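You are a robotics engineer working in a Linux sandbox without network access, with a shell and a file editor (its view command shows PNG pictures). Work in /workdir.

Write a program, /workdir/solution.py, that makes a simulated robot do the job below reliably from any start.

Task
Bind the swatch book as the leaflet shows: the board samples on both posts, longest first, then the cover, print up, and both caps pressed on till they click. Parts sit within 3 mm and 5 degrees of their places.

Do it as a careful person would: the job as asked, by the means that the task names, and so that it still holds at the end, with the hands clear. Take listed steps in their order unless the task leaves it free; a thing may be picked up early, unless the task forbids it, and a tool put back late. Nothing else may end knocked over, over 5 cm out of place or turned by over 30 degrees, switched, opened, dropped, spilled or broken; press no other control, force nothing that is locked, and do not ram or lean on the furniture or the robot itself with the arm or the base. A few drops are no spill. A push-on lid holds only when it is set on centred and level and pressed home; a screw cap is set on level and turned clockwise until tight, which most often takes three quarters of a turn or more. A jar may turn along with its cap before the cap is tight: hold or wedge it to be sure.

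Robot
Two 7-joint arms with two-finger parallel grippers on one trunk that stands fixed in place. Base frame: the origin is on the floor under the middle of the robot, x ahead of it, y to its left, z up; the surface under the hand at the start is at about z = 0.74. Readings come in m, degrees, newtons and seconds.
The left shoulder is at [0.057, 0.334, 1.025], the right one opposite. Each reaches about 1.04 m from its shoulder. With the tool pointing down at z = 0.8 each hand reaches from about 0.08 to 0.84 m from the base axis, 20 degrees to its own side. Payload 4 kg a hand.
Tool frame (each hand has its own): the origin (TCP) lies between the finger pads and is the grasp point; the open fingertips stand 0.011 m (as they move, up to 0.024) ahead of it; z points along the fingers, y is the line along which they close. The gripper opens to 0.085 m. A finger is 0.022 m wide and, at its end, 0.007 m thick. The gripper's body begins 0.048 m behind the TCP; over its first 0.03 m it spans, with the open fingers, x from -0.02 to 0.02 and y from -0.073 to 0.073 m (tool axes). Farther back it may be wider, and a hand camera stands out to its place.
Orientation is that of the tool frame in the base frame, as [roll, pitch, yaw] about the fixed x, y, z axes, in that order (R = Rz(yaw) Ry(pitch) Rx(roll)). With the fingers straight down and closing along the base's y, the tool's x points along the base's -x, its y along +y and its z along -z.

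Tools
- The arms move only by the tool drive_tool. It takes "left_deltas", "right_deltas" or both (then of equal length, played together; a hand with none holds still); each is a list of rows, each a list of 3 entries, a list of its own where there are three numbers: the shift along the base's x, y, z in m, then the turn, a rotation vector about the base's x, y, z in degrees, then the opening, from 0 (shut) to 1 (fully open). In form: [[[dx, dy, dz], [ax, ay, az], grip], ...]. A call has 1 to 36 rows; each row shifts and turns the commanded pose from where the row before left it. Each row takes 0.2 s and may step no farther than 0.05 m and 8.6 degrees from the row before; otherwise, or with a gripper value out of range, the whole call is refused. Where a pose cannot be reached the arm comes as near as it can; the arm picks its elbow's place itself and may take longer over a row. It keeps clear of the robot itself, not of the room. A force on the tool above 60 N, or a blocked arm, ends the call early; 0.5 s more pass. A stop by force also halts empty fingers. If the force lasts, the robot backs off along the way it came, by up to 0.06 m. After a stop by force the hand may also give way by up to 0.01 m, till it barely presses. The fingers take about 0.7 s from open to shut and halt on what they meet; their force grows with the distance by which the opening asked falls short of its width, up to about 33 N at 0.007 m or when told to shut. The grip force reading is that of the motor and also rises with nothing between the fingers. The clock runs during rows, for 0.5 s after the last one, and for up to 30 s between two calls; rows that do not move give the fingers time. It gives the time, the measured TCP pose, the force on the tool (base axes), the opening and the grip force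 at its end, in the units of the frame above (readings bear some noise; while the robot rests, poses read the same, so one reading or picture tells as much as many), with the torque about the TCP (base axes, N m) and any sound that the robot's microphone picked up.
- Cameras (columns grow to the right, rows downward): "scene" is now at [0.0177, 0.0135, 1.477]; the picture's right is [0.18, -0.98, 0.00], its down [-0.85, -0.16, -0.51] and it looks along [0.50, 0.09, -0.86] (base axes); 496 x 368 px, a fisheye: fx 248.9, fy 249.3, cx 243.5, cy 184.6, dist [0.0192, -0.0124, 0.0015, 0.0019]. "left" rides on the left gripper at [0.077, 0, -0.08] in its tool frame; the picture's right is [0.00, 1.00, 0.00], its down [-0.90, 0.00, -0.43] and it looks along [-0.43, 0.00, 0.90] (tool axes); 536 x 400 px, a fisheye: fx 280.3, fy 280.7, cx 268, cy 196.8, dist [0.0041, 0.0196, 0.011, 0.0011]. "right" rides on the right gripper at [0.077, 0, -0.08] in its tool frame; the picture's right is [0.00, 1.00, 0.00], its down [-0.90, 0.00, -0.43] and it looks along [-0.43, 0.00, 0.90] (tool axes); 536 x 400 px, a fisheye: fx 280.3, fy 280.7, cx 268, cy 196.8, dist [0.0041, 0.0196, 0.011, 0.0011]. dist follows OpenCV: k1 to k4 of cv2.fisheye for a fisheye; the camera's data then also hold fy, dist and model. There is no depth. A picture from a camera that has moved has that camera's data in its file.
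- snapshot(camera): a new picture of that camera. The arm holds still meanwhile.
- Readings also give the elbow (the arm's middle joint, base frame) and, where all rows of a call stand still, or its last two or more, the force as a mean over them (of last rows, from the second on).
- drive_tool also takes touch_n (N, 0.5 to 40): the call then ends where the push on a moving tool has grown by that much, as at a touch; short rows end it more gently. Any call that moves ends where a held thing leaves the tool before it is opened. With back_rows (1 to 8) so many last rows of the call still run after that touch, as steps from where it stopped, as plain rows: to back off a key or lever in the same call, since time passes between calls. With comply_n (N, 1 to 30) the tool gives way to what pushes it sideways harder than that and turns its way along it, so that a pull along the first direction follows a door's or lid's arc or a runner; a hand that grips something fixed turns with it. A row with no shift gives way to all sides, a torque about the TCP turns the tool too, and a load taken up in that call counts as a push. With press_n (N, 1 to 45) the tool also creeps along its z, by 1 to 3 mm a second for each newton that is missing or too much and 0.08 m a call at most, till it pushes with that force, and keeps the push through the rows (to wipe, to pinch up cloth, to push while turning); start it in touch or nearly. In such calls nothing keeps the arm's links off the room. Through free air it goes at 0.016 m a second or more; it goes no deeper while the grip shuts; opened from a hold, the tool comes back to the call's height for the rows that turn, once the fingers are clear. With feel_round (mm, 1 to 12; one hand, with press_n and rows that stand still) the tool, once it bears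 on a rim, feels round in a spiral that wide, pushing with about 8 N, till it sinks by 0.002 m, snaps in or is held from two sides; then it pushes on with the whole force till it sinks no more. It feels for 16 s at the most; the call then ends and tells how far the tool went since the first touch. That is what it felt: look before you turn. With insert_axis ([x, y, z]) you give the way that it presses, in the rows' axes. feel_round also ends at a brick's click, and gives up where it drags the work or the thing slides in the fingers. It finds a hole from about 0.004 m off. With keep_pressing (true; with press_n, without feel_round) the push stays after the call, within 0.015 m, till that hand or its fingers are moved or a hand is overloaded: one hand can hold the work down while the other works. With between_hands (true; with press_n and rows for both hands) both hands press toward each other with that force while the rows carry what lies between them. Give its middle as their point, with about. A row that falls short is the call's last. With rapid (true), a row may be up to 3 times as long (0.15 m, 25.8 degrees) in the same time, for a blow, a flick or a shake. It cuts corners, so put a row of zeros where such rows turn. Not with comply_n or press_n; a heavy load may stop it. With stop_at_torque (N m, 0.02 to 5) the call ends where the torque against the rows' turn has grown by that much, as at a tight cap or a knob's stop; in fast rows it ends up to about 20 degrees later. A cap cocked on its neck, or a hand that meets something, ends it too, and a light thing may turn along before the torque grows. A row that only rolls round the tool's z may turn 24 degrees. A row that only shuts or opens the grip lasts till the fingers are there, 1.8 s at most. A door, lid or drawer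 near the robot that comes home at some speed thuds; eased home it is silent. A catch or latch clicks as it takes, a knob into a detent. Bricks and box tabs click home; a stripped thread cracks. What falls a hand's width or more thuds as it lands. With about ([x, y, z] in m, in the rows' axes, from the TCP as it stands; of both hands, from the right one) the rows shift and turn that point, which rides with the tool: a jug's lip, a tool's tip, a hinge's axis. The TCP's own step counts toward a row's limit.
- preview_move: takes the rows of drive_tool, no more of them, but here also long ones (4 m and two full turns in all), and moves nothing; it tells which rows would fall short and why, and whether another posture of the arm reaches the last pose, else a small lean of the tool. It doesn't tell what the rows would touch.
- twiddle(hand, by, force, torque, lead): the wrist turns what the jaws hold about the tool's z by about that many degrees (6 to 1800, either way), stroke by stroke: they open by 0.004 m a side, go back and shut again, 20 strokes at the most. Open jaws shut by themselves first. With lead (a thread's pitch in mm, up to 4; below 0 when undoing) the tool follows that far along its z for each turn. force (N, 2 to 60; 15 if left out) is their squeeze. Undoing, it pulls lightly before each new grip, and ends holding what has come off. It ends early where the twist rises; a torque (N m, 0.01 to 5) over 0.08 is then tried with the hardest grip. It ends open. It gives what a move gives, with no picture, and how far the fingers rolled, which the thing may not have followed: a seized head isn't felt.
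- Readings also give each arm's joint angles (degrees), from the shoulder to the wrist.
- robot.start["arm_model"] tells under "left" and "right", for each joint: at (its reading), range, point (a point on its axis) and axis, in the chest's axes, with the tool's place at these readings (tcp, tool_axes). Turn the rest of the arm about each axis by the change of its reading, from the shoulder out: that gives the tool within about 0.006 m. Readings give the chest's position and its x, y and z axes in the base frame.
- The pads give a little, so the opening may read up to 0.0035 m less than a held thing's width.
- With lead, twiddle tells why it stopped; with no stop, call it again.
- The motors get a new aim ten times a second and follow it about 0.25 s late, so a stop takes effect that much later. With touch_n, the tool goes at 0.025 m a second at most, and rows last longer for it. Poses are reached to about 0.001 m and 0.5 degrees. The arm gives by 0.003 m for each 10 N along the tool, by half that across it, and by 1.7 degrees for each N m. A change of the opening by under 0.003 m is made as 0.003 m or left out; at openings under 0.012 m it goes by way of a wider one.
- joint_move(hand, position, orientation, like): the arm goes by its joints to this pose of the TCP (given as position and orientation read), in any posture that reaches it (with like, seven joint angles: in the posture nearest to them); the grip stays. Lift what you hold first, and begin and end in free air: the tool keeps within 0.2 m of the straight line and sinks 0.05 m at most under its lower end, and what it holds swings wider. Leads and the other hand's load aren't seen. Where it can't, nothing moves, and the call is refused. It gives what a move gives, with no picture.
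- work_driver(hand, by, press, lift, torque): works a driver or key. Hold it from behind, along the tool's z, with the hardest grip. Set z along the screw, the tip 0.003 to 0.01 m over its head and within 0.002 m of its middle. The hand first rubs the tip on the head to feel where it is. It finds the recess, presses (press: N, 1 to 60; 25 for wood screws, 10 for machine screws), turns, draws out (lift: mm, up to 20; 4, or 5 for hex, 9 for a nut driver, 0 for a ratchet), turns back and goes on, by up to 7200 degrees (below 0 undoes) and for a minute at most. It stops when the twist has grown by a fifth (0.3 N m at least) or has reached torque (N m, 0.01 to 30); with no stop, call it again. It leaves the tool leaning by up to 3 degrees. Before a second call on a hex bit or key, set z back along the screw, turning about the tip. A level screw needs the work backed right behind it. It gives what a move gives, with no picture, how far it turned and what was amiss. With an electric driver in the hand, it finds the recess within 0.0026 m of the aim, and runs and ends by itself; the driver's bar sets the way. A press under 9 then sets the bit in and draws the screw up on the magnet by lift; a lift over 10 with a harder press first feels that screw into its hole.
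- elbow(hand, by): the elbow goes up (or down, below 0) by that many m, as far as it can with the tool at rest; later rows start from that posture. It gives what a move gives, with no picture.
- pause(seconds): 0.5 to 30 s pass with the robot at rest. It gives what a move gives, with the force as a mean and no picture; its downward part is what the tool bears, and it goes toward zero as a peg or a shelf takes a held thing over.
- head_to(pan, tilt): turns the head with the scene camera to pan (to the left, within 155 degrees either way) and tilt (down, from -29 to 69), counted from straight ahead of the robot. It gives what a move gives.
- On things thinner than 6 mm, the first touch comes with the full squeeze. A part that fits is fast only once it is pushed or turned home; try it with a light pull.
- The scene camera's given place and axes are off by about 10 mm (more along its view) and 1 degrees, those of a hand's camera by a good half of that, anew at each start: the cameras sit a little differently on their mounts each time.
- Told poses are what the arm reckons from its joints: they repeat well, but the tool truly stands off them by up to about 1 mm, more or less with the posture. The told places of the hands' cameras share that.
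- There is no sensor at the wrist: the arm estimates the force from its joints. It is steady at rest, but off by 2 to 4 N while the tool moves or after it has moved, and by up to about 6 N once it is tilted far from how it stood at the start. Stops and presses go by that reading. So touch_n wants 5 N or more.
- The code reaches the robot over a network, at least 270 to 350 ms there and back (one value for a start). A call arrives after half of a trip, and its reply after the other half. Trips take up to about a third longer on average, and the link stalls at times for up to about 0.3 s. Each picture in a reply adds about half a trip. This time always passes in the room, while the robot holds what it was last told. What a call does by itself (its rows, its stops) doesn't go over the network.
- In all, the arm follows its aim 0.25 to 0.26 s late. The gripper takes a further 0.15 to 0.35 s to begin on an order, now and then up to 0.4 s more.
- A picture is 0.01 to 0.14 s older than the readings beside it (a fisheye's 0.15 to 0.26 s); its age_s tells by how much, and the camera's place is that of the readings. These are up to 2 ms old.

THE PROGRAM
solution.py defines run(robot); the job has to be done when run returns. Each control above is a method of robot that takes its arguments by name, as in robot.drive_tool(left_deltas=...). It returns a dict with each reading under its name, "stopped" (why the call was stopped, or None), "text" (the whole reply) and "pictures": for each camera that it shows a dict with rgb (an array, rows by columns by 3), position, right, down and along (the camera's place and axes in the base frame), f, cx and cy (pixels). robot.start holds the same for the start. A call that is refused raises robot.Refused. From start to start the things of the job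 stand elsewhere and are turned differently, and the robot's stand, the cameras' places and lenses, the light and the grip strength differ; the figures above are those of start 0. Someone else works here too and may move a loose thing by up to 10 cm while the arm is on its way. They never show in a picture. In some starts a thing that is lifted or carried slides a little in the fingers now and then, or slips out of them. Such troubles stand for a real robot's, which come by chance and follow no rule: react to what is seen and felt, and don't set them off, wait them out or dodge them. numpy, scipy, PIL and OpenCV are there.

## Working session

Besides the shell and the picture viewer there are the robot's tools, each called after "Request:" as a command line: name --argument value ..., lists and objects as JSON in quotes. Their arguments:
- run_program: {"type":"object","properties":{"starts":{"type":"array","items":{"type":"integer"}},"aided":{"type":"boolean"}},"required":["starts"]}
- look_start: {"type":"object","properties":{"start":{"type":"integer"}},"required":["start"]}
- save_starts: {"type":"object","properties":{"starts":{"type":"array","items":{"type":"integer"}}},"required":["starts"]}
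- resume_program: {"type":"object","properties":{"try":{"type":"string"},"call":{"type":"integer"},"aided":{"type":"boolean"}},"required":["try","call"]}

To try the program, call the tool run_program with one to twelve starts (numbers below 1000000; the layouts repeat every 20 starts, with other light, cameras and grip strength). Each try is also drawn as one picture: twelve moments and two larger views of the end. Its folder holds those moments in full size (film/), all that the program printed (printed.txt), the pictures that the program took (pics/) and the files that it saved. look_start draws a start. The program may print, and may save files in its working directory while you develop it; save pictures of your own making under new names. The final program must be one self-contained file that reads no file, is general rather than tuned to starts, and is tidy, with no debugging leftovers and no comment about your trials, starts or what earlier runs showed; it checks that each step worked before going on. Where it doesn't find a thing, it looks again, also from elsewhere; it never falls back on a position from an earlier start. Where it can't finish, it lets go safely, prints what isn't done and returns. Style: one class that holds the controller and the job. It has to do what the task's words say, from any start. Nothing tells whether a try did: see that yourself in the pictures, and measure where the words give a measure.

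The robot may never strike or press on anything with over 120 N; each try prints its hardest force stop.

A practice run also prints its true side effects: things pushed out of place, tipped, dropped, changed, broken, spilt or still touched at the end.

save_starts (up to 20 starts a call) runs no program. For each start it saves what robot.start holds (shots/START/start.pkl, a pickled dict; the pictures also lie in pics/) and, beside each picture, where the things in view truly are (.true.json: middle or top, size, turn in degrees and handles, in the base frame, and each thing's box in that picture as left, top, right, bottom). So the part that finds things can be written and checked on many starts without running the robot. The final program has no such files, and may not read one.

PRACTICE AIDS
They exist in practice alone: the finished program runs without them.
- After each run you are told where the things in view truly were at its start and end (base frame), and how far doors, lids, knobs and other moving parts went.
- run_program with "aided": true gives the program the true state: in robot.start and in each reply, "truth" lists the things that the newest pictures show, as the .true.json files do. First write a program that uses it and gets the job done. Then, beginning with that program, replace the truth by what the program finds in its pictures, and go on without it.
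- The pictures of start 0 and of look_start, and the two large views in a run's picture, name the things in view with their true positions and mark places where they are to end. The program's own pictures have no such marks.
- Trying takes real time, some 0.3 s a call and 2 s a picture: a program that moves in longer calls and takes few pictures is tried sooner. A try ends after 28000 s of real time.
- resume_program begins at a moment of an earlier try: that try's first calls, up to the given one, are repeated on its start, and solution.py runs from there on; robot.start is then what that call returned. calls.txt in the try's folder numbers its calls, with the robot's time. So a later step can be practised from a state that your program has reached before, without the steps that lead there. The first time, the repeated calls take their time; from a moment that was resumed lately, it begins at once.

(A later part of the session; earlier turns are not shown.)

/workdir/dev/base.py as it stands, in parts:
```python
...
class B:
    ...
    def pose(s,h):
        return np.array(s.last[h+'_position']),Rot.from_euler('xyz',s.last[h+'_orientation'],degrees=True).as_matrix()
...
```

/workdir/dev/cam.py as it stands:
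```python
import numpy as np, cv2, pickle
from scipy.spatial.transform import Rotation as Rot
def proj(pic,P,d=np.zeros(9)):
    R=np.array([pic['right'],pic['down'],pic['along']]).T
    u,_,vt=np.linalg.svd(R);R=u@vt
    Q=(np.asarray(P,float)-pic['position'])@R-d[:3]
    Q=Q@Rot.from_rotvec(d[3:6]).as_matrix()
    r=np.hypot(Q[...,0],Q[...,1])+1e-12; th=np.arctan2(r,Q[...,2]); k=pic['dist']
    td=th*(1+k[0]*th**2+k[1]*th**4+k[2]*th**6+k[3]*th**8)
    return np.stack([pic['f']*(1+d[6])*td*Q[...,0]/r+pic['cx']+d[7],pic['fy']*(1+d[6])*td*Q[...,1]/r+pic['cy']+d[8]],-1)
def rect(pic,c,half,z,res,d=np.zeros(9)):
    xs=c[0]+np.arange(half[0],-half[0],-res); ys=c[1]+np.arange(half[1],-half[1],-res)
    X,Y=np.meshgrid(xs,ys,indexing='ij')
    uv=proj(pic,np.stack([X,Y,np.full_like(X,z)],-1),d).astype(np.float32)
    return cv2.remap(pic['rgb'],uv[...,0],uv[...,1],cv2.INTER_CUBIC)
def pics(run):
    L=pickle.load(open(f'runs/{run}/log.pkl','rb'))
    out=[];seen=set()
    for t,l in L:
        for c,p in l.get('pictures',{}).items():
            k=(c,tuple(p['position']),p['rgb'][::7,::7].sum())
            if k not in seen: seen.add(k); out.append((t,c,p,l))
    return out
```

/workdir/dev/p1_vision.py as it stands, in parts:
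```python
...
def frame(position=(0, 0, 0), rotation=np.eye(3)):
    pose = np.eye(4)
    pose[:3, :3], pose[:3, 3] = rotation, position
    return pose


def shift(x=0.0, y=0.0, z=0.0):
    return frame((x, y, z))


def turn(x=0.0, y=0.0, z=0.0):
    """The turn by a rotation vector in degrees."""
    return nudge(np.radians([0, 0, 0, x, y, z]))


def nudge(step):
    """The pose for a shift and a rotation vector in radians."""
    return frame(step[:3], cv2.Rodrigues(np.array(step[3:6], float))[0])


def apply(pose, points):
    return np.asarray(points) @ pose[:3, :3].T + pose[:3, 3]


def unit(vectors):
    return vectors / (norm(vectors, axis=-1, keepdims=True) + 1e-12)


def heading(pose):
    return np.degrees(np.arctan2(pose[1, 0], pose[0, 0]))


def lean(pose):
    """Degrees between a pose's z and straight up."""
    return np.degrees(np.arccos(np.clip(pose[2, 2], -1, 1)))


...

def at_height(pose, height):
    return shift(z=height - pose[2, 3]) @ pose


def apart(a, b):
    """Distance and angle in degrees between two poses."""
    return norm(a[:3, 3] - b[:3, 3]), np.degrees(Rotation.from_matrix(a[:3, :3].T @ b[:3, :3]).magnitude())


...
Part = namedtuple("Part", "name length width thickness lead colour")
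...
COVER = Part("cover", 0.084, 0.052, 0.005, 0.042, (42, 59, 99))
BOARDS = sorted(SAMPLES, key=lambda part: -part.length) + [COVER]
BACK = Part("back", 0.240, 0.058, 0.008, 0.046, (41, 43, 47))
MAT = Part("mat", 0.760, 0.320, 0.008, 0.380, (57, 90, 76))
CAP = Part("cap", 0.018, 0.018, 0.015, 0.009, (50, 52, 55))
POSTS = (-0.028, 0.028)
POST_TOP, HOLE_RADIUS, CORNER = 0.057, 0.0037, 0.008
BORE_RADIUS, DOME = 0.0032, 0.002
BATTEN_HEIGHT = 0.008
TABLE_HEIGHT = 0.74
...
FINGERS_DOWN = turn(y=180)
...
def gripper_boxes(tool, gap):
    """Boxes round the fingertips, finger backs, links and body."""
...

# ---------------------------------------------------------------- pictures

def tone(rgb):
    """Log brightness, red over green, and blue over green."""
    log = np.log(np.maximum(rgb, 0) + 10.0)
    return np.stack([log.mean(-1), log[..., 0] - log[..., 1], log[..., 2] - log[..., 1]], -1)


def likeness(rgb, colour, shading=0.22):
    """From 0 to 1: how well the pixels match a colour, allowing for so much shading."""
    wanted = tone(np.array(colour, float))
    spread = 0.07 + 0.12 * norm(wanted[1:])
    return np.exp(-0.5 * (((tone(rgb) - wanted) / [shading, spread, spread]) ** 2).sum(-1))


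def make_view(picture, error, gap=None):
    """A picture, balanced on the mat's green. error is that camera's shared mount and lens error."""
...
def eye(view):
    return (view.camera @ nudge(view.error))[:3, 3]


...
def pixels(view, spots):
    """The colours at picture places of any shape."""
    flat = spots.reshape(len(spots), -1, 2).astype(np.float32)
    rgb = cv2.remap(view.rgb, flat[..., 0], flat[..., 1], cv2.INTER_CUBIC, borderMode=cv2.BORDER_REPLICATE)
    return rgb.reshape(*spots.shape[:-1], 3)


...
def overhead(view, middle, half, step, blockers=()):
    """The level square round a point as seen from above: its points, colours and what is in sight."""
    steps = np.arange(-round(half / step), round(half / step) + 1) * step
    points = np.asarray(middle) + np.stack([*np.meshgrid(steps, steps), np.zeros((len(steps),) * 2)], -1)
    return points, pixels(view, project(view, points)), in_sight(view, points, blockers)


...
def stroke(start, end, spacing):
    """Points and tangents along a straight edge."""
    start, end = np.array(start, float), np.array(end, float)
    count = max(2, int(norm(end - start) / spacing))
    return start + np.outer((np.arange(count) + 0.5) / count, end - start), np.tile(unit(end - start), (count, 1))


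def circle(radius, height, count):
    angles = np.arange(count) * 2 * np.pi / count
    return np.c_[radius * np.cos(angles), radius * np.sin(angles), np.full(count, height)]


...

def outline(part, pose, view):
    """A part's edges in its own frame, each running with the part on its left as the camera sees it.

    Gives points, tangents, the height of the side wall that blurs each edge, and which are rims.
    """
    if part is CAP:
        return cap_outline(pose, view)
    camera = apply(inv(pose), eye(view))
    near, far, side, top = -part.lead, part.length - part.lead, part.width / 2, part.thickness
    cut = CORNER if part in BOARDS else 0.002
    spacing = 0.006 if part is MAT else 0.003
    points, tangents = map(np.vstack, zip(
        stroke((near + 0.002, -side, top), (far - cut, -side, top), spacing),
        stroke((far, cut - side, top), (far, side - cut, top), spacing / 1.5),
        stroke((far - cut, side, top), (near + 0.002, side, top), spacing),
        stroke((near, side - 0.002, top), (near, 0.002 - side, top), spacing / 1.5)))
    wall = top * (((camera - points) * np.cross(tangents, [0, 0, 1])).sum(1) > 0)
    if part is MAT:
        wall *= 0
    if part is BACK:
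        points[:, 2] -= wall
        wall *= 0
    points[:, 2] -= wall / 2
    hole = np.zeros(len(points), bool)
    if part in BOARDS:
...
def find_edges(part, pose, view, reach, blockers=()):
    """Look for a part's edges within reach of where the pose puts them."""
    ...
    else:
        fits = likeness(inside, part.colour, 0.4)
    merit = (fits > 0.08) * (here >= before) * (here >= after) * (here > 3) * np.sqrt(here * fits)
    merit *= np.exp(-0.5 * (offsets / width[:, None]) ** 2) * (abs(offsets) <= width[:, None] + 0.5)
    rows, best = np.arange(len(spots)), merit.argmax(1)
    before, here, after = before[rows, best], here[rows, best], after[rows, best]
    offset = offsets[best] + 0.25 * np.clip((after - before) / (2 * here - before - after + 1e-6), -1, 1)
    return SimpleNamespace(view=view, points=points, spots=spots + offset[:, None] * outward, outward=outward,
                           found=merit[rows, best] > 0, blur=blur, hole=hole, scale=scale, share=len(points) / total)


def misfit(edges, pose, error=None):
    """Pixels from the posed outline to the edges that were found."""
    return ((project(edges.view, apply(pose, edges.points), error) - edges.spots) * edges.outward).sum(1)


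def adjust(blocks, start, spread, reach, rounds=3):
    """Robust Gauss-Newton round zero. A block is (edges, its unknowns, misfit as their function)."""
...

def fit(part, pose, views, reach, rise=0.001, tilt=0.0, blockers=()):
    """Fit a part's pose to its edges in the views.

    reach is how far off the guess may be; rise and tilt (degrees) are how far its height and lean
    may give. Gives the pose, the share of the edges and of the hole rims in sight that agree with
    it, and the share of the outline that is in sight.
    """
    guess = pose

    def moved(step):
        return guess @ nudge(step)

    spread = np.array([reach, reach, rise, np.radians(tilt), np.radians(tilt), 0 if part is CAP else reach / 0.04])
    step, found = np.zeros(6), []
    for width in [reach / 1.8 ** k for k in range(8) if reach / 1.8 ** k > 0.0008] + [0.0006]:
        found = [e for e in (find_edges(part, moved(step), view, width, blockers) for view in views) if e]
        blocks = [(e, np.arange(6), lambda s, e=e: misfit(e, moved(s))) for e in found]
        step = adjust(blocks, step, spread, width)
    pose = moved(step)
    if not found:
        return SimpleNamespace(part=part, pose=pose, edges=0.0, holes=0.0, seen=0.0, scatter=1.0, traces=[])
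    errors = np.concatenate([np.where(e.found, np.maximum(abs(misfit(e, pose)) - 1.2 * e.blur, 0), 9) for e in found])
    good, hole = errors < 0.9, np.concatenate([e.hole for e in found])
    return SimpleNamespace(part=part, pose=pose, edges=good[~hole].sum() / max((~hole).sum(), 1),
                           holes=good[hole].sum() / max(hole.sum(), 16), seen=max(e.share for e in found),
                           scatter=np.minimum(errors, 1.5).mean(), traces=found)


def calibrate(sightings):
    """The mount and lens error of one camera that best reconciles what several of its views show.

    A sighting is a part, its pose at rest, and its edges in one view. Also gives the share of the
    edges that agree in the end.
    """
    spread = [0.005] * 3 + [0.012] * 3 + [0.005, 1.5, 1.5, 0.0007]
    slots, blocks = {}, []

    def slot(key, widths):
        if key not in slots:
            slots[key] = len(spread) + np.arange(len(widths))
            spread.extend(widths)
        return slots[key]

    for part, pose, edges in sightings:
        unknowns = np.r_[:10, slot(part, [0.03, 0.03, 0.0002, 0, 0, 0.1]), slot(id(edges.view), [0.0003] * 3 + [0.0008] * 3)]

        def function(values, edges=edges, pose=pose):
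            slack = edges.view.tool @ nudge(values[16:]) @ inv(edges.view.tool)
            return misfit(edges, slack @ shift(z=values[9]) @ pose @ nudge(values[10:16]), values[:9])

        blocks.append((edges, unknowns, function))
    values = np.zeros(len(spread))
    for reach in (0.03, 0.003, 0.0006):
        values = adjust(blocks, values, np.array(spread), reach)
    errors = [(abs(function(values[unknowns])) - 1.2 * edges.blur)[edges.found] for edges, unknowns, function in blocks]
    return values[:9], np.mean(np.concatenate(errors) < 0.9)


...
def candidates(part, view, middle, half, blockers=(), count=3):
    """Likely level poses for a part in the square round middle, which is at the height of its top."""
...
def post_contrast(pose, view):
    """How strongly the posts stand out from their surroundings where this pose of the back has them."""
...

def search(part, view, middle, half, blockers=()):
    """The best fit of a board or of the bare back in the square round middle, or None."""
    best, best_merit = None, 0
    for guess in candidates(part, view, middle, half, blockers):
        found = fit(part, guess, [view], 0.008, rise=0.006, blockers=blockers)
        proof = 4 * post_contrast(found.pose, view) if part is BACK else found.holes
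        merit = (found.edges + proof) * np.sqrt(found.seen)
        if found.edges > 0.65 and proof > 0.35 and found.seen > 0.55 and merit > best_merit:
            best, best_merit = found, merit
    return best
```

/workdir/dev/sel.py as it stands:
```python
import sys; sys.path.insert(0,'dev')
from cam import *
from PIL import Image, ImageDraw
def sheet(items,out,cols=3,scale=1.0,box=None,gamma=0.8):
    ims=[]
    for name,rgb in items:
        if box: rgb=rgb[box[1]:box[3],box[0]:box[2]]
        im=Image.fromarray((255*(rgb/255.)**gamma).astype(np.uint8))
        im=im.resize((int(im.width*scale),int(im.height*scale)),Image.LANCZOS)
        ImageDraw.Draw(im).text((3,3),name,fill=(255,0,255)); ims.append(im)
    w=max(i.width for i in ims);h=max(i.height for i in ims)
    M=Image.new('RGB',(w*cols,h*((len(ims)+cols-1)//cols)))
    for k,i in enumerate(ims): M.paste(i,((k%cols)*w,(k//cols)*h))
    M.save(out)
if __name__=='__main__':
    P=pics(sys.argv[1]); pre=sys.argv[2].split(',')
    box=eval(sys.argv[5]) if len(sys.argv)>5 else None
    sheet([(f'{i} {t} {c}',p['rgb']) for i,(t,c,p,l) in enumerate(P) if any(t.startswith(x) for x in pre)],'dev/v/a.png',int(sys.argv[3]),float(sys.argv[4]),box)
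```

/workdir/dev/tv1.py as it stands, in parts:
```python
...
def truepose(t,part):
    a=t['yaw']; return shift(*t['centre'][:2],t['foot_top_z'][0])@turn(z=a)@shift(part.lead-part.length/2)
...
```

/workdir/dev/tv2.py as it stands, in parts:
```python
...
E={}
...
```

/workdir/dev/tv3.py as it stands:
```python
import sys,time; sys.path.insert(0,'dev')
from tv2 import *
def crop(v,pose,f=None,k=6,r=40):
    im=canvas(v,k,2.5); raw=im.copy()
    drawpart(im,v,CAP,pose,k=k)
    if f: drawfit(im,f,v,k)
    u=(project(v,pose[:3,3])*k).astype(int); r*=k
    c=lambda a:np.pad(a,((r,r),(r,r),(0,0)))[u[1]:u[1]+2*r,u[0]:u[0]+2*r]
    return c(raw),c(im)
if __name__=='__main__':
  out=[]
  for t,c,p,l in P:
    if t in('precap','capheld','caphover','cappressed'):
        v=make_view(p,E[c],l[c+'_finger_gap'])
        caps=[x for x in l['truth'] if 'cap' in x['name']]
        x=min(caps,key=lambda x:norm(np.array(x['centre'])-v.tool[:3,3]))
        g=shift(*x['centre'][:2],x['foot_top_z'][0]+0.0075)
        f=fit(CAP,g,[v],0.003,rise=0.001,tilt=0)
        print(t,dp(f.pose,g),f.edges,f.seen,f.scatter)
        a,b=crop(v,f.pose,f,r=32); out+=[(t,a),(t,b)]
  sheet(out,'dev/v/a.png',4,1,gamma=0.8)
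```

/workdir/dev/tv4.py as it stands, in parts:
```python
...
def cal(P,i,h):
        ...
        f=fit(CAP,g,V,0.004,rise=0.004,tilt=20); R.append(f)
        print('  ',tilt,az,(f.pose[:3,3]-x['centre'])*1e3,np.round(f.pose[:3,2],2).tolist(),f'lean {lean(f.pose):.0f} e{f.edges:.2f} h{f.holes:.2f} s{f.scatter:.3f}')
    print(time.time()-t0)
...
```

View /workdir/dev/v/a.png

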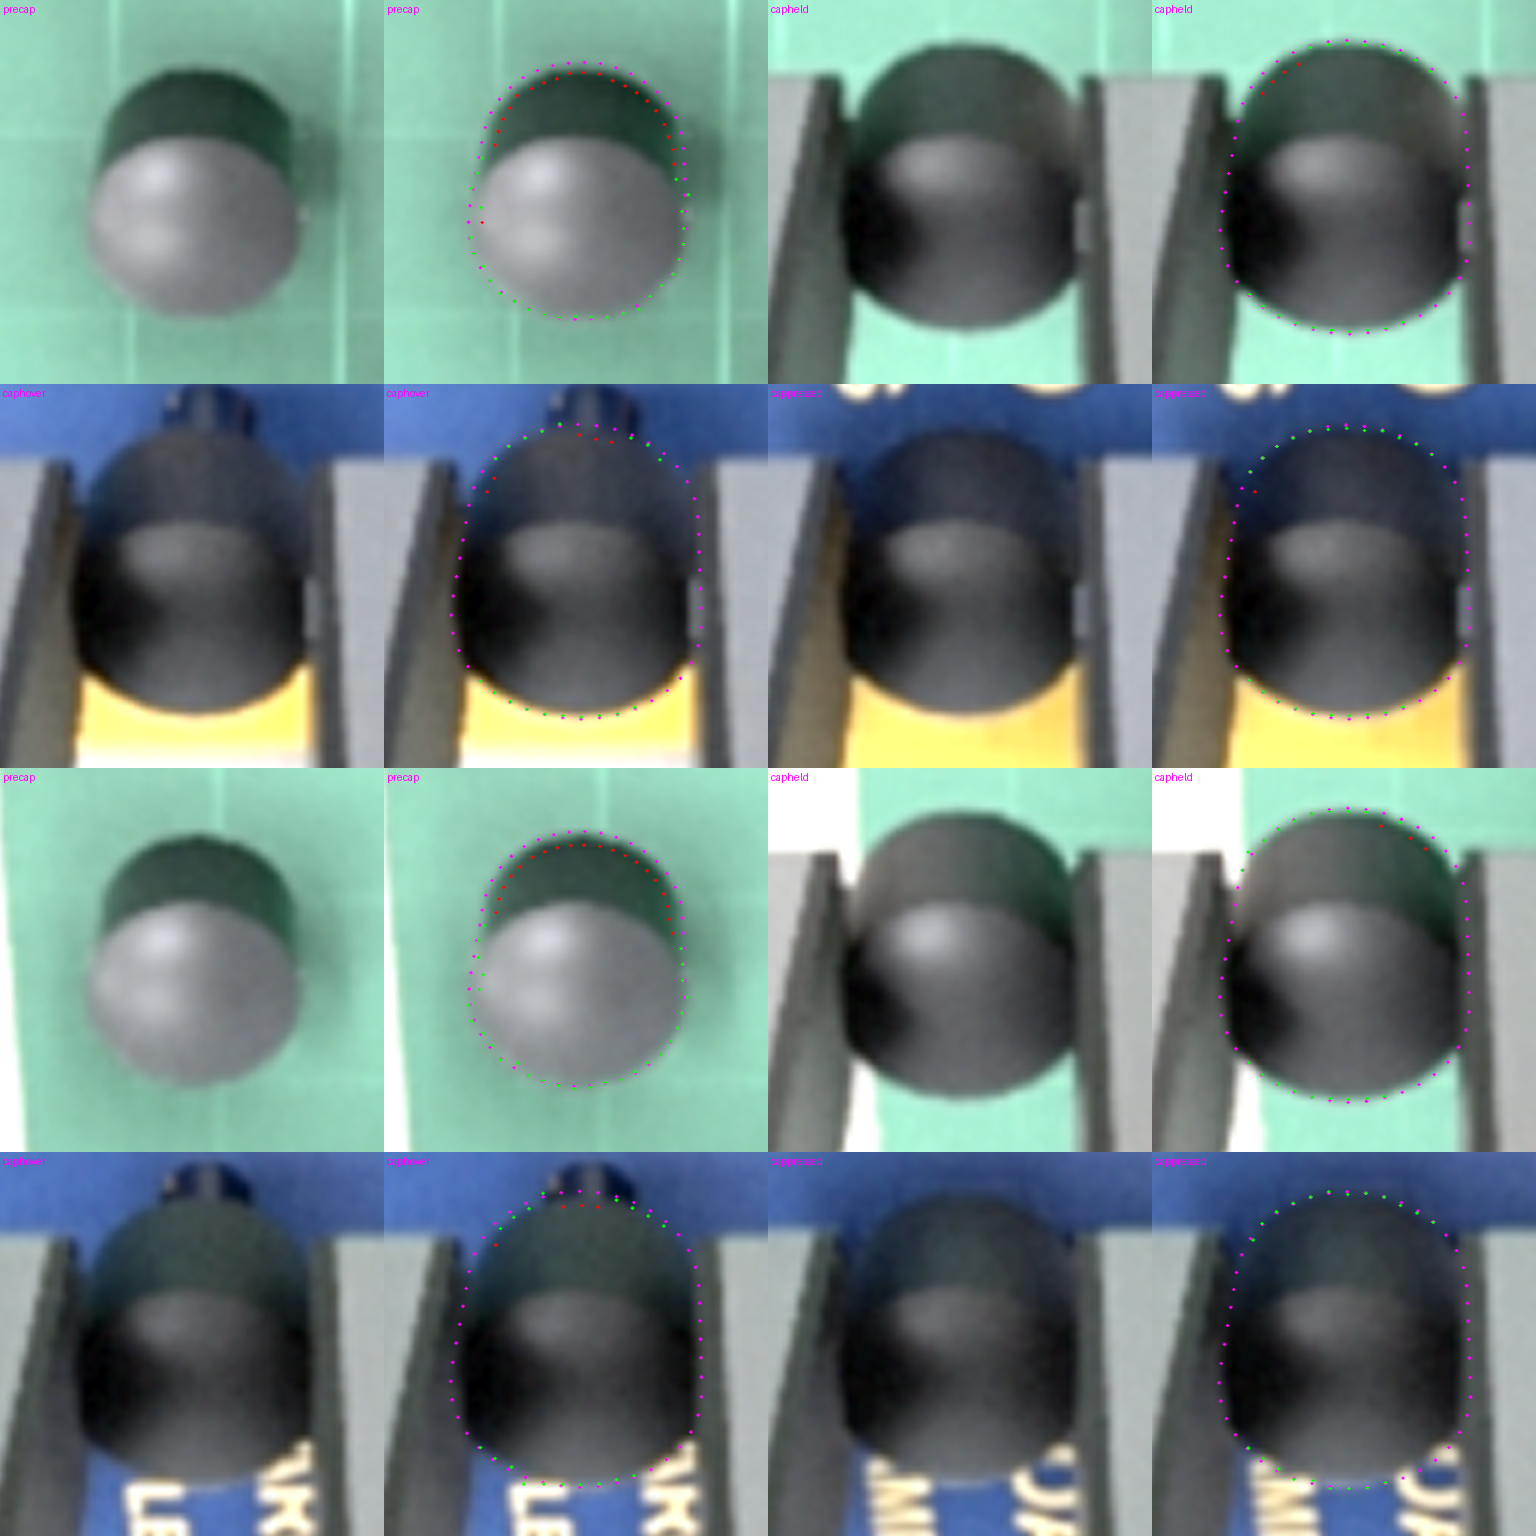

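```bash
cd /workdir; python3 dev/tv4.py
```

```text
left 19 t[-4.  -2.2  6.8] r[0.08, -0.25, 0.06] f-0.48% c[-0.6 -0.9] 0.9648256710891701
right 21 t[6.6 2.3 2.2] r[-0.23, -0.21, -0.11] f-0.09% c[ 0.1 -0. ] 0.9791411042944785
right 17 t[-0.7 -0.3  7.4] r[0.59, 0.38, -0.02] f0.03% c[-0.8 -2. ] 0.9988510149368058
{'name': 'post cap', 'centre': [0.256, 0.201, 0.747], 'size': [0.018, 0.018, 0.015], 'yaw': -46.0, 'tilt': 180, 'foot_top_z': [0.74, 0.755]}
   0 0 [ 0.  -0.4  2.4] [-0.01, 0.01, 1.0] lean 1 e0.64 h0.67 s0.714
   180 0 [ 0.  -0.4  0.4] [0.01, -0.01, -1.0] lean 179 e0.64 h0.72 s0.694
   90 0 [ 1.4 -1.2 -0. ] [0.99, 0.03, -0.14] lean 98 e0.46 h0.11 s1.016
   90 45 [0.4 0.2 1.6] [0.71, 0.71, -0.03] lean 91 e0.36 h0.25 s1.076
   90 90 [0.  0.3 1. ] [-0.05, 0.96, 0.27] lean 75 e0.42 h0.23 s0.999
   90 135 [-0.4  0.6  2. ] [-0.74, 0.64, 0.2] lean 78 e0.44 h0.10 s1.006
   90 180 [-0.6 -1.2  0.6] [-0.97, 0.0, 0.23] lean 77 e0.41 h0.25 s0.981
   90 225 [-0.4 -1.2  1.1] [-0.67, -0.74, 0.01] lean 90 e0.40 h0.30 s1.041
   90 270 [ 0.1 -1.   1.8] [-0.0, -1.0, -0.05] lean 93 e0.37 h0.24 s1.084
   90 315 [ 0.9 -0.6  2. ] [0.76, -0.6, -0.24] lean 104 e0.43 h0.23 s1.033
0.4413127899169922
right 23 t[-1.3 -1.5  2. ] r[-0.25, 0.43, -0.54] f-0.07% c[ 0.5 -0.9] 0.9904640813731723
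{'name': 'post cap', 'centre': [0.327, 0.012, 0.751], 'size': [0.018, 0.018, 0.015], 'yaw': 55.0, 'tilt': 32, 'foot_top_z': [0.738, 0.764]}
   0 0 [ 0.6 -1.6 -1.7] [-0.43, 0.03, 0.9] lean 26 e0.90 h0.09 s0.556
   180 0 [ 1.6 -1.5 -3.2] [0.34, -0.1, -0.94] lean 159 e0.76 h0.19 s0.768
   90 0 [ 1.8 -1.6 -2.9] [0.94, 0.03, 0.33] lean 71 e0.41 h0.38 s0.986
   90 45 [ 1.8 -0.8 -2.2] [0.68, 0.69, 0.24] lean 76 e0.52 h0.32 s0.900
   90 90 [ 0.7 -0.3 -1.8] [-0.16, 0.98, 0.13] lean 83 e0.46 h0.17 s0.959
   90 135 [ 0.2 -0.7 -1.7] [-0.57, 0.82, 0.0] lean 90 e0.47 h0.12 s0.937
   90 180 [-0.2 -1.4 -0.6] [-0.97, -0.05, 0.22] lean 77 e0.32 h0.25 s1.083
   90 225 [ 0.4 -2.1 -2.5] [-0.67, -0.71, -0.22] lean 102 e0.47 h0.17 s0.976
   90 270 [ 0.8 -1.7 -0.9] [0.05, -0.99, 0.1] lean 84 e0.37 h0.15 s1.045
   90 315 [ 1.2 -2.  -1.4] [0.62, -0.78, 0.0] lean 90 e0.44 h0.00 s0.961
0.44368624687194824
right 8 t[-2.5 -2.8  8.2] r[0.1, 0.28, -0.01] f-0.02% c[-0.1 -1. ] 0.9895287958115183
{'name': 'post cap', 'centre': [0.571, -0.096, 0.749], 'size': [0.018, 0.018, 0.015], 'yaw': 89.0, 'tilt': 90, 'foot_top_z': [0.739, 0.759]}
   0 0 [-0.5 -0.4 -3.2] [-0.03, 0.05, 1.0] lean 4 e0.42 h0.24 s1.039
   180 0 [-1.3 -0.7 -3.9] [-0.05, -0.06, -1.0] lean 175 e0.36 h0.18 s1.111
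   90 0 [-0.8 -0.5 -0.5] [1.0, -0.02, 0.0] lean 90 e0.66 h1.00 s0.658
   90 45 [-0.8  0.5  0.9] [0.5, 0.86, -0.06] lean 93 e0.27 h0.25 s1.151
   90 90 [-2.5  1.   0.4] [-0.01, 1.0, 0.06] lean 87 e0.42 h0.38 s1.013
   90 135 [-0.2 -0.7 -3.7] [-0.75, 0.67, 0.0] lean 90 e0.27 h0.00 s1.184
   90 180 [-2.3 -0.5 -0.8] [-1.0, 0.04, 0.07] lean 86 e0.53 h0.19 s0.851
   90 225 [-0.1 -0.3 -2.4] [-0.54, -0.84, -0.04] lean 92 e0.32 h0.21 s1.131
   90 270 [-2.2 -0.8 -0.3] [-0.12, -0.99, 0.11] lean 84 e0.39 h0.00 s1.019
   90 315 [ 0.4 -0.9 -2.5] [0.82, -0.57, -0.06] lean 94 e0.27 h0.30 s1.166
0.5218217372894287
```

View /workdir/dev/v/a.png

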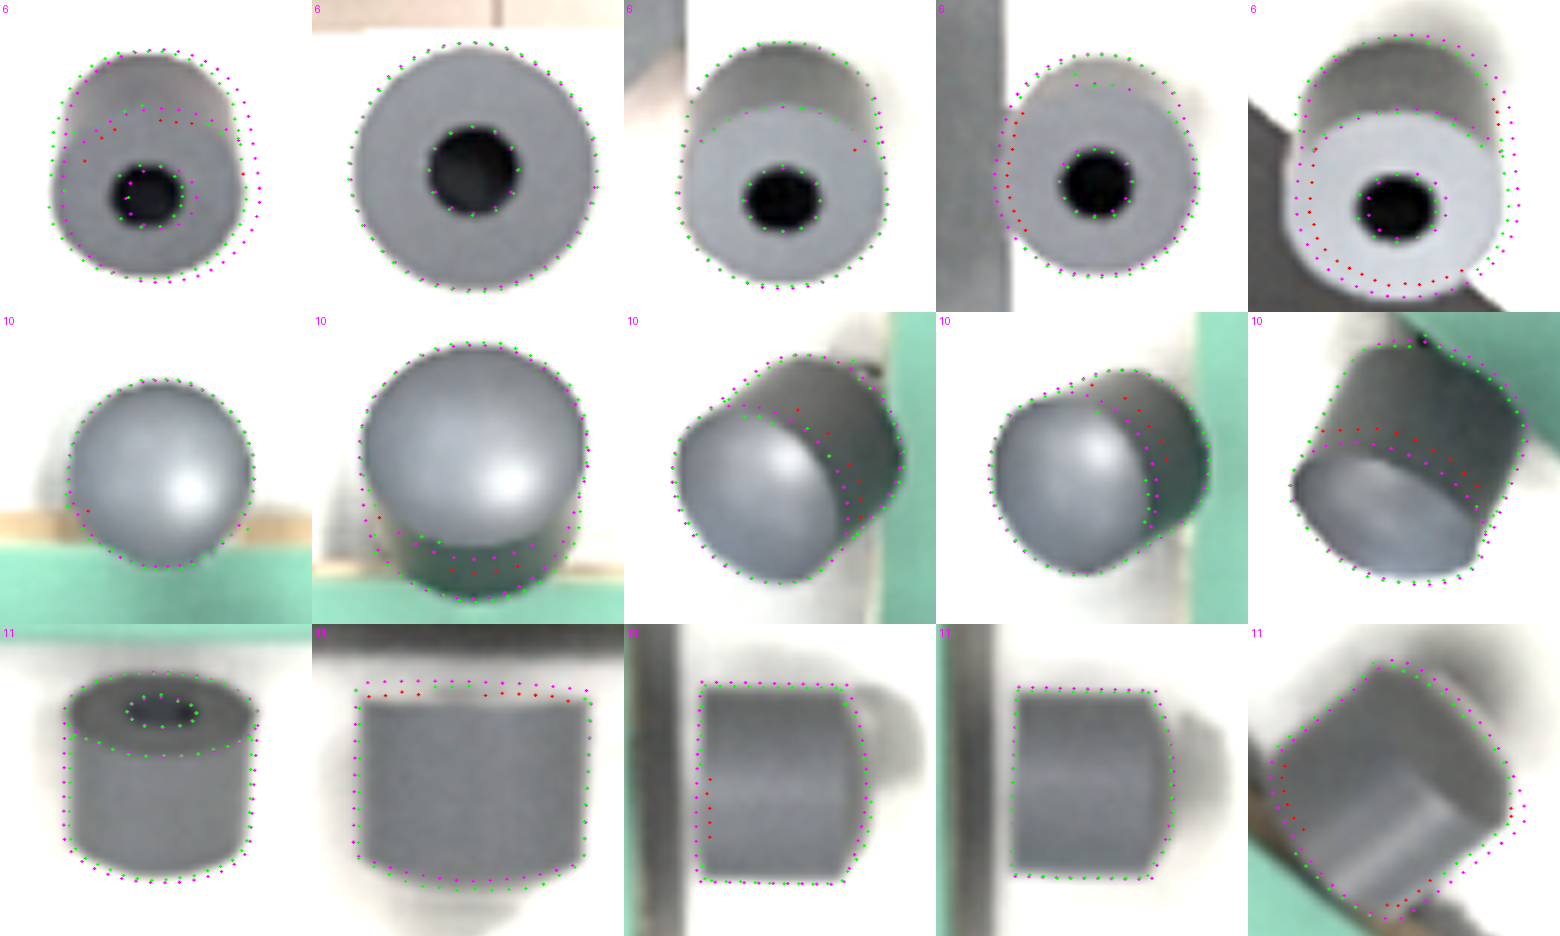

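```bash
cd /workdir; python3 - <<'E'
s=open('dev/p1_vision.py').read()
a=s.index("def fit(part"); b=s.index("def calibrate(")
s=s[:a]+'''def fit(part, guess, views, reach, rise=0.001, tilt=0.0, blockers=()):
    """Fit a part's pose to its edges in the views, each of which may be a little off on its own.

    reach is how far off the guess may be; rise and tilt (degrees) are how far its height and lean
    may give. Gives the pose, the share of the edges and of the rims in sight that agree with it,
    the share of the outline that is in sight, and the mean miss in pixels.
    """
    def posed(values):
        return shift(*values[6:]) @ guess @ nudge(values[:6])

    spread = np.r_[reach, reach, rise, np.radians([tilt, tilt]), 0 if part is CAP else reach / 0.04,
                   np.full(3 * len(views), 0.0005 if len(views) > 1 else 0)]
    values = np.zeros(len(spread))
    for width in [reach / 1.8 ** k for k in range(8) if reach / 1.8 ** k > 0.0008] + [0.0006]:
        blocks = []
        for index, view in enumerate(views):
            unknowns = np.r_[:6, 6 + 3 * index:9 + 3 * index]
            edges = find_edges(part, posed(values[unknowns]), view, width, blockers)
            if edges:
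                blocks.append((edges, unknowns, lambda values, edges=edges: misfit(edges, posed(values))))
        values = adjust(blocks, values, spread, width)
    found = SimpleNamespace(pose=posed(values[:6]), edges=0.0, rims=0.0, seen=0.0, miss=9.0, traces=[b[0] for b in blocks])
    if blocks:
        misses = np.concatenate([np.where(edges.found, abs(function(values[unknowns])) - 1.2 * edges.blur, 9)
                                 for edges, unknowns, function in blocks]).clip(0, 1.5)
        on_rim = np.concatenate([edges.on_rim for edges in found.traces])
        found.edges = (misses[~on_rim] < 0.9).sum() / max((~on_rim).sum(), 1)
        found.rims = (misses[on_rim] < 0.9).sum() / max(on_rim.sum(), 16)
        found.seen, found.miss = max(edges.share for edges in found.traces), misses.mean()
    return found


'''+s[b:]
s=s.replace("hole=hole,","on_rim=on_rim,")
import re
a=s.index("def outline("); b=s.index("def misfit(")
s=s[:a]+re.sub(r'\bhole\b','on_rim',s[a:b])+s[b:]
s=s.replace("found.holes","found.rims")
open('dev/p1_vision.py','w').write(s)
E
sed -i 's/\.holes/.rims/g; s/\.scatter/.miss/g' dev/tv*.py
cat > dev/tv5.py <<'E'
from tv3 import *
import json,p1_vision as V1
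exec(open('dev/tv4.py').read().split('out=[]')[0])
D=[]
for i in(6,10,11):
    Q=pics(f'006_start{i}'); e=cal(Q,i,'right')
    V=[make_view(p,e,l[c+'_finger_gap']) for t,c,p,l in Q if t=='cap']
    x=[x for x in Q[0][3]['truth'] if 'cap' in x['name'] and x['tilt']][0]
    D.append((V,shift(*x['centre'])@turn(y={6:180,10:-32,11:90}[i])))
for t,c,p,l in P:
    if t in('precap','capheld','caphover'):
        v=make_view(p,E[c],l[c+'_finger_gap'])
        x=min([x for x in l['truth'] if 'cap' in x['name']],key=lambda x:norm(np.array(x['centre'])-v.tool[:3,3]))
        D.append(([v],shift(*x['centre'][:2],x['foot_top_z'][0]+0.0075)))
for dome in(.0015,.002,.0025,.003):
    V1.DOME=dome; o=[]
    for V,g in D:
        f=fit(CAP,g,V,0.003,rise=0.003,tilt=15); o.append(f'{f.miss:.2f}/{lean(f.pose):.0f}/{(f.pose[2,3]-g[2,3])*1e3:.1f}')
    print(dome,*o)
E
python3 dev/tv5.py | tail -4
```

```text
0.0015 0.35/179/0.1 0.29/31/-3.1 0.46/91/-2.3 0.28/2/-3.4 0.25/1/-4.3 0.35/1/-3.2 0.20/2/-3.1 0.19/1/-3.8 0.49/1/-4.7
0.002 0.32/180/0.4 0.26/32/-2.4 0.40/90/-2.1 0.27/1/-2.5 0.24/0/-3.0 0.40/0/-2.0 0.20/1/-2.2 0.18/1/-2.5 0.49/1/-3.5
0.0025 0.31/180/0.6 0.27/32/-1.5 0.39/89/-1.5 0.27/0/-1.5 0.27/1/-1.6 0.42/1/-0.7 0.22/0/-1.1 0.18/1/-1.1 0.47/1/-2.2
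0.003 0.32/179/0.9 0.32/33/-0.6 0.41/89/-1.0 0.29/1/-0.4 0.27/1/-0.1 0.44/2/0.7 0.26/1/-0.1 0.21/2/0.4 0.47/2/-0.9
```

```bash
cd /workdir; grep -l -i preview runs/*/calls.txt dev/*.py; grep -h -i -m3 "out of reach" runs/*/printed.txt | cut -c1-700 | head -3; grep -h -m2 "snap" runs/005_start0/printed.txt | cut -c1-500; grep -h -m3 -i "stopped" runs/005_start0/printed.txt | cut -c1-600
```

```text
runs/002_start0/calls.txt
158 press 225.7 [0.5488, 0.0478, 0.8256] [179.8, 0.0, 89.7] F [-1.9, -0.9, 14.7] gap 0.0179 33.0 J [33, 54, -9, 63, 8, 63, 47] ['heard: snap', 'stops so far: 1, the hardest at 60 N']
31 insert 49.9 [0.5471, 0.0734, 0.7765] [-179.9, 0.0, 90.0] F [-1.5, 2.5, 1.9] gap 0.0518 18.1 J [38, 50, 18, 84, -18, 49, -104] ["stopped in row 12 (left hand): the force on the tool changed by as much as was asked; the commanded pose now lies on the row's line, as far along as t"]
48 insert 72.3 [0.5476, 0.073, 0.7862] [179.8, 0.0, 89.9] F [0.9, 2.8, 1.3] gap 0.0518 18.5 J [39, 49, 19, 84, -19, 50, -103] ['stops so far: 1, the hardest at 60 N', 'stopped in row 10 (left hand): the force on the tool passed its limit at 60 N (the readings are from after the stop); the commanded pose is now the me']
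101 insert 152.0 [0.5481, 0.075, 0.8023] [-179.8, 0.2, 92.1] F [-0.8, 2.6, 2.5] gap 0.0518 18.7 J [40, 48, 22, 83, -21, 53, -104] ['stops so far: 1, the hardest at 60 N', "stopped in row 7 (left hand): the force on the tool changed by as much as was asked; the commanded pose now lies on the row's line, as far along as th"]
```

```bash
cd /workdir; python3 - <<'E'
import pickle,glob
L=pickle.load(open('runs/005_start0/log.pkl','rb'))
for i in(31,48):print([x for x in L[i][1]['text'].split('\n') if not x.startswith(('left_','right_','left j','right j','chest','head'))],L[i][1]['stopped'])
seen=set()
for f in glob.glob('runs/*/log.pkl'):
    for t,l in pickle.load(open(f,'rb')):
        for x in l.get('text','').split('\n'):
            if not x.startswith(('left_','right_','left j','right j','chest','head','time','stop')) and x[:25] not in seen: seen.add(x[:25]); print(f,x[:600])
E
grep -i -h preview runs/002_start0/calls.txt | cut -c1-300; grep -i -n -A3 "fall\|preview\|rows" runs/002_start0/printed.txt | cut -c1-500 | head -12
```

```text
['time: 49.9', "stopped in row 12 (left hand): the force on the tool changed by as much as was asked; the commanded pose now lies on the row's line, as far along as the tool got"] stopped in row 12 (left hand): the force on the tool changed by as much as was asked; the commanded pose now lies on the row's line, as far along as the tool got
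['time: 72.3', 'stops so far: 1, the hardest at 60 N', 'stopped in row 10 (left hand): the force on the tool passed its limit at 60 N (the readings are from after the stop); the commanded pose is now the measured one'] stopped in row 10 (left hand): the force on the tool passed its limit at 60 N (the readings are from after the stop); the commanded pose is now the measured one
runs/006_start11/log.pkl taken
runs/002_start0/log.pkl right hand out of reach, approached as far as the arm can: row 11 (row 11: joint 7 at its end (1 is at the shoulder); short by 0.001 m and 7.0 degrees)
runs/005_start0/log.pkl heard: snap
15 26.9 s preview_move
39:right hand would fall short: row 12, 13 (row 12: joint 7 at its end (1 is at the shoulder); short by 0.016 m and 0.0 degrees; another posture of the arm reaches the last pose)
```

```bash
cd /workdir; python3 - <<'E'
s=open('dev/p1_vision.py').read()
s=s.replace('CAP = Part("cap", 0.018, 0.018, 0.015, 0.009, (50, 52, 55))','CAP = Part("cap", 0.0178, 0.0178, 0.015, 0.0089, (50, 52, 55))')
s=s.replace("BORE_RADIUS, DOME = 0.0032, 0.002","BORE_RADIUS, DOME = 0.0032, 0.0025")
s=s.replace('''        stroke((near, side - 0.002, top), (near, 0.002 - side, top), spacing / 1.5)))
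''','''        stroke((near, side - 0.002, top), (near, 0.002 - side, top), spacing / 1.5),
        *corners))
''')
s=s.replace('''    spacing = 0.006 if part is MAT else 0.003
''','''    spacing = 0.006 if part is MAT else 0.003
    arc = circle(CORNER, top, 24) + [far - CORNER, 0, 0]
    corners = [(arc[[k, k + 1, k + 2]] + [0, way * (side - CORNER), 0], unit(arc[k + 1:k + 4] - arc[k - 1:k + 2]))
               for k, way in ((2, 1), (20, -1)) if part in BOARDS]
''')
s=s.replace('''def at_height(pose, height):
    return shift(z=height - pose[2, 3]) @ pose
''','''def at_height(pose, height):
    return shift(z=height - pose[2, 3]) @ pose


def about(point, motion):
    """The same turn, made about a point."""
    return frame(point) @ motion @ inv(frame(point))
''')
s=s.replace('''def apart(a, b):
    """Distance and angle in degrees between two poses."""
    return norm(a[:3, 3] - b[:3, 3]), np.degrees(Rotation.from_matrix(a[:3, :3].T @ b[:3, :3]).magnitude())
''','''def turn_between(a, b):
    """The rotation vector in degrees, in base axes, from one pose to another."""
    return Rotation.from_matrix(b[:3, :3] @ a[:3, :3].T).as_rotvec(degrees=True)


def close(a, b, distance, degrees=180):
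    return norm(a[:3, 3] - b[:3, 3]) <= distance and norm(turn_between(a, b)) <= degrees


def pointing(position, yaw, pitch=0.0):
    """A tool pose with the fingers down. Yaw 0 has the camera toward the robot; pitch raises it."""
    return frame(position) @ turn(z=yaw) @ FINGERS_DOWN @ turn(y=pitch)


def yaw_of(tool):
    return np.degrees(np.arctan2(-tool[0, 1], tool[1, 1])) % 360


def between(a, b, step, degrees):
    """Tool poses from a on to b. The yaw never crosses 0, where the wrists' range ends."""
    yaws = yaw_of(a), yaw_of(b)
    start = turn(z=-yaws[0]) @ frame(rotation=a[:3, :3])
    tilt = turn_between(start, turn(z=-yaws[1]) @ b)
    count = int(max(norm(b[:3, 3] - a[:3, 3]) / step, (abs(yaws[1] - yaws[0]) + norm(tilt)) / degrees)) + 1
    return [frame(a[:3, 3] + part * (b - a)[:3, 3]) @ turn(z=np.interp(part, (0, 1), yaws)) @ turn(*part * tilt) @ start
            for part in np.arange(1, count + 1) / count]
''')
s=s.replace('''# ---------------------------------------------------------------- pictures
''','''def gripper_skin(gap):
    """Points all over the fingers, body, camera and wrist, in the tool's frame."""
    boxes = [box[1:] for box in gripper_boxes(np.eye(4), gap)]
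    boxes += [((0.02, -0.025, -0.12), (0.1, 0.025, -0.065)), ((-0.045, -0.045, -0.3), (0.045, 0.045, -0.078))]
    return np.vstack([np.reshape(np.meshgrid(*np.linspace(low, high, 4).T), (3, -1)).T for low, high in boxes])


def distance_to(box, points):
    """From the nearest of the points to a box; below 0 inside it."""
    pose, low, high = box
    beyond = abs(apply(inv(pose), points) - (low + high) / 2) - (high - low) / 2
    return (norm(np.maximum(beyond, 0), axis=1) + np.minimum(beyond.max(1), 0)).min()


# ---------------------------------------------------------------- pictures
''')
a=s.index("def search(part")
s=s[:a]+'''def convincing(part, found):
    return found.edges > 0.8 and (part is BACK or found.rims > 0.3)


def refit(part, guess, view, blockers=()):
    """Fit a board or the bare back near a guess. Only its round corners tell which way the cover lies."""
    guesses = [guess, guess @ turn(z=180)] if part is COVER else [guess]
    fits = [fit(part, pose, [view], 0.008, rise=0.006, tilt=0 if part is BACK else 2, blockers=blockers) for pose in guesses]
    return min(fits, key=lambda found: found.miss)


def search(part, view, middle, half, blockers=()):
    """The best fit of a board or of the bare back in the square round middle, or None."""
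    best, best_merit = None, 0
    for guess in candidates(part, view, middle, half, blockers):
        found = refit(part, guess, view, blockers)
        proof = 4 * post_contrast(found.pose, view) if part is BACK else found.rims
        merit = (found.edges + proof) * np.sqrt(found.seen)
        if convincing(part, found) and proof > 0.35 and found.seen > 0.55 and merit > best_merit:
            best, best_merit = found, merit
    return best


def on_mat(rgb):
    return (likeness(rgb, MAT.colour, 0.5) > 0.2).astype(np.uint8)


def search_mat(view):
    """The mat's pose, with its y away from the robot, or None."""
    step = 0.004
    points, rgb, clear = overhead(view, (0.5, 0, TABLE_HEIGHT + MAT.thickness), 0.8, step)
    green = cv2.morphologyEx(on_mat(rgb) * clear, cv2.MORPH_OPEN, np.ones((3, 3)))
    count, labels, stats, _ = cv2.connectedComponentsWithStats(cv2.dilate(green, np.ones((9, 9))))
    if count < 2:
        return None
    spots = points[(labels == 1 + stats[1:, cv2.CC_STAT_AREA].argmax()) & (green > 0)]
    middle, sides, angle = cv2.minAreaRect(spots[:, :2].astype(np.float32))
    if not np.allclose(sorted(sides), (MAT.width, MAT.length), atol=0.07):
        return None
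    return shift(*middle, TABLE_HEIGHT) @ turn(z=(angle + 90 * (sides[1] > sides[0])) % 180 - 180)


def bare_spots(view, mat):
    """Places on the mat with nothing within 3 cm, those nearest to the camera first."""
    step = 0.003
    points, rgb, clear = overhead(view, at_height(view.tool, mat[2, 3] + MAT.thickness)[:3, 3], 0.3, step)
    bare = cv2.distanceTransform(cv2.medianBlur(on_mat(rgb) * clear, 3), cv2.DIST_L2, 5) * step > 0.03
    spots = points[::5, ::5][bare[::5, ::5]]
    return spots[np.argsort(norm(spots - eye(view), axis=1))]


def cap_spots(view, middle, half, blockers=()):
    """Round, dark and colourless patches of a cap's size in the square round middle, the best first."""
    step = 0.0015
    points, rgb, clear = overhead(view, middle, half, step, blockers)
    light, red, blue = np.moveaxis(tone(rgb), -1, 0)
    dark = ((light < np.log(110)) & (red > -0.22) & (red < 0.12) & (abs(blue) < 0.22)).astype(np.float32)
    radius = np.hypot(*np.mgrid[-14:15, -14:15]) * step
    disc, ring = radius < 0.0065, (radius > 0.015) & (radius < 0.021)
    score = cv2.filter2D(dark * clear, -1, disc / disc.sum()) - cv2.filter2D(dark * clear, -1, ring / ring.sum())
    score = cv2.GaussianBlur(score, (0, 0), 1.5)
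    spots = []
    while score.max() > 0.4 and len(spots) < 8:
        column, row = cv2.minMaxLoc(score)[3]
        spots.append(points[row, column])
        cv2.circle(score, (column, row), round(CAP.width / step), 0, -1)
    return spots


def fit_cap(place, views, blockers=()):
    """The best fit of a cap at about this place, however it lies."""
    lies = [(0, 0), (0, 180)] + [(yaw, 40) for yaw in range(0, 360, 90)] + [(yaw, 90) for yaw in range(0, 360, 30)]
    fits = [fit(CAP, frame(place) @ turn(z=yaw) @ turn(y=tilt), views, 0.005, rise=0.005, tilt=20, blockers=blockers)
            for yaw, tilt in lies]
    return min(fits, key=lambda found: found.miss)
'''
open('dev/p1_vision.py','w').write(s)
E
cat > dev/tv6.py <<'E'
import sys,json,pickle,time; sys.path.insert(0,'dev')
from draw import *
from tv1 import truepose,tpart
np.set_printoptions(precision=0,suppress=True,linewidth=200)
for i in map(int,sys.argv[1:]):
    s=pickle.load(open(f'shots/{i}/start.pkl','rb')); caps=[]
    for c in('left','right','scene'):
        for t in json.load(open(f'shots/{i}/pics/000_{c}.true.json'))['things']:
            if 'cap' in t['name'] and t['centre'] not in caps: caps.append(t['centre'])
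            if 'work' in t['name']: mid=np.array(t['centre'])
            if 'cover' in t['name']: cov=truepose(t,COVER)
    o=[]
    for c in('scene','left','right'):
        v=make_view(s['pictures'][c],np.zeros(9),s.get(c+'_finger_gap'))
        if c=='scene':
            m=search_mat(v); o.append('mat '+('None' if m is None else f'{(m[:2,3]-mid[:2])*1e3} {heading(m):.0f}'))
        sp=[p for p in cap_spots(v,[mid[0],mid[1],0.756],0.45) if abs(p[0]-mid[0])<0.22]
        r=[]
        for p in sp:
            ok=min(norm(p[:2]-q[:2]) for q in np.array(caps))<0.03
            f=fit_cap(p,[v]); r.append(f"{'T' if ok else 'f'}{f.edges:.2f}/{f.miss:.2f}")
        f=search(COVER,v,[mid[0],mid[1],0.761],0.3)
        o.append(f"{c[0]}: {' '.join(r)} cov {'-' if not f else round(norm(turn_between(f.pose,cov)))}")
    print(i,' | '.join(o))
E
python3 dev/tv6.py 0 1 2 3 4 5 6 7 8 9 > /tmp/a & python3 dev/tv6.py 10 11 12 13 14 15 16 17 18 19 > /tmp/b; wait; cat /tmp/a /tmp/b
```

```text
0 mat [-15.  20.] -90 | s:  cov 2 | l: T1.00/0.16 T1.00/0.12 f0.67/0.55 cov 1 | r: T1.00/0.15 f0.68/0.62 f0.58/0.76 cov 0
1 mat [2. 4.] -90 | s: T1.00/0.06 f0.81/0.41 T1.00/0.16 cov 2 | l: T1.00/0.14 T1.00/0.12 f0.65/0.66 cov 2 | r: T0.98/0.15 T0.94/0.21 cov -
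2 mat [-9.  4.] -90 | s: T1.00/0.08 cov 2 | l: T0.96/0.16 T1.00/0.19 cov 2 | r: T1.00/0.19 T1.00/0.25 f0.59/0.72 cov 3
3 mat [-4. 21.] -89 | s: T1.00/0.07 f0.17/0.94 cov 3 | l: T1.00/0.17 T1.00/0.16 f0.23/1.00 cov 1 | r: T1.00/0.16 T1.00/0.14 cov 1
4 mat [-1. 20.] -89 | s: T1.00/0.23 cov 2 | l: T1.00/0.22 T1.00/0.17 f0.58/0.77 cov 1 | r: T1.00/0.23 T1.00/0.17 cov 0
5 mat [5. 6.] -90 | s: T1.00/0.13 cov 3 | l: T1.00/0.12 f0.65/0.72 f0.75/0.47 cov 180 | r: T0.98/0.22 T1.00/0.17 cov 1
6 mat [ 3. 16.] -90 | s: T1.00/0.10 f0.75/0.47 cov 1 | l: T1.00/0.14 cov - | r: T1.00/0.13 T1.00/0.14 f0.19/1.07 cov 1
7 mat [  3. -12.] -90 | s: T1.00/0.14 cov 2 | l: T1.00/0.14 T1.00/0.12 cov - | r: T0.94/0.19 T1.00/0.10 f0.48/0.83 f0.80/0.33 cov 1
8 mat [ -9. -18.] -90 | s: T1.00/0.06 f0.12/1.01 cov 1 | l: T1.00/0.22 T1.00/0.18 cov 1 | r: T1.00/0.20 T1.00/0.11 f0.71/0.50 cov 2
9 mat [ -1. -10.] -90 | s: T1.00/0.23 f0.00/1.10 cov 2 | l: T1.00/0.20 T0.98/0.25 cov 1 | r: T1.00/0.17 T1.00/0.19 f0.82/0.40 cov 3
10 mat [ -4. -13.] -90 | s: T1.00/0.05 f0.06/1.07 cov 2 | l: T0.98/0.25 T1.00/0.10 f0.50/0.83 f0.52/0.82 cov 1 | r: T1.00/0.10 f0.48/0.86 cov 1
11 mat [-3. -8.] -90 | s: T1.00/0.11 cov 2 | l: T1.00/0.15 T1.00/0.10 cov - | r: T1.00/0.14 T1.00/0.13 cov 1
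12 mat [-2.  9.] -89 | s: T1.00/0.08 f0.33/0.87 cov 2 | l: T1.00/0.15 T1.00/0.15 cov 180 | r: T1.00/0.17 cov -
13 mat [ -3. -24.] -90 | s:  cov 2 | l: T1.00/0.27 T1.00/0.17 f0.52/0.81 f0.68/0.61 cov 179 | r: T1.00/0.09 T1.00/0.19 f0.74/0.54 f0.72/0.50 cov 1
14 mat [-7.  2.] -91 | s: f0.73/0.45 f0.19/0.97 cov 1 | l: T0.92/0.24 cov - | r: T0.98/0.14 T0.98/0.18 cov 0
15 mat [ 1. 16.] -90 | s:  cov 3 | l: T1.00/0.14 T1.00/0.15 cov 1 | r: T1.00/0.19 T1.00/0.09 f0.78/0.49 cov 1
16 mat [  7. -10.] -90 | s: T1.00/0.07 cov 2 | l: T1.00/0.13 f0.38/0.93 cov 1 | r: T0.96/0.26 f0.81/0.41 cov 1
17 mat [-2.  3.] -91 | s: T1.00/0.08 cov 3 | l: T0.96/0.17 f0.21/0.96 cov 1 | r: T1.00/0.21 T1.00/0.15 f0.69/0.64 f0.23/0.99 f0.67/0.64 cov 0
18 mat [-4. -9.] -89 | s: T0.96/0.26 f0.38/0.82 cov 2 | l: T1.00/0.21 f0.45/0.87 T0.90/0.37 f0.71/0.55 f0.61/0.69 cov 1 | r: T1.00/0.16 T0.98/0.16 cov -
19 mat [ -3. -10.] -90 | s: T1.00/0.10 cov 180 | l:  cov - | r: T1.00/0.18 f0.44/0.80 cov -
```

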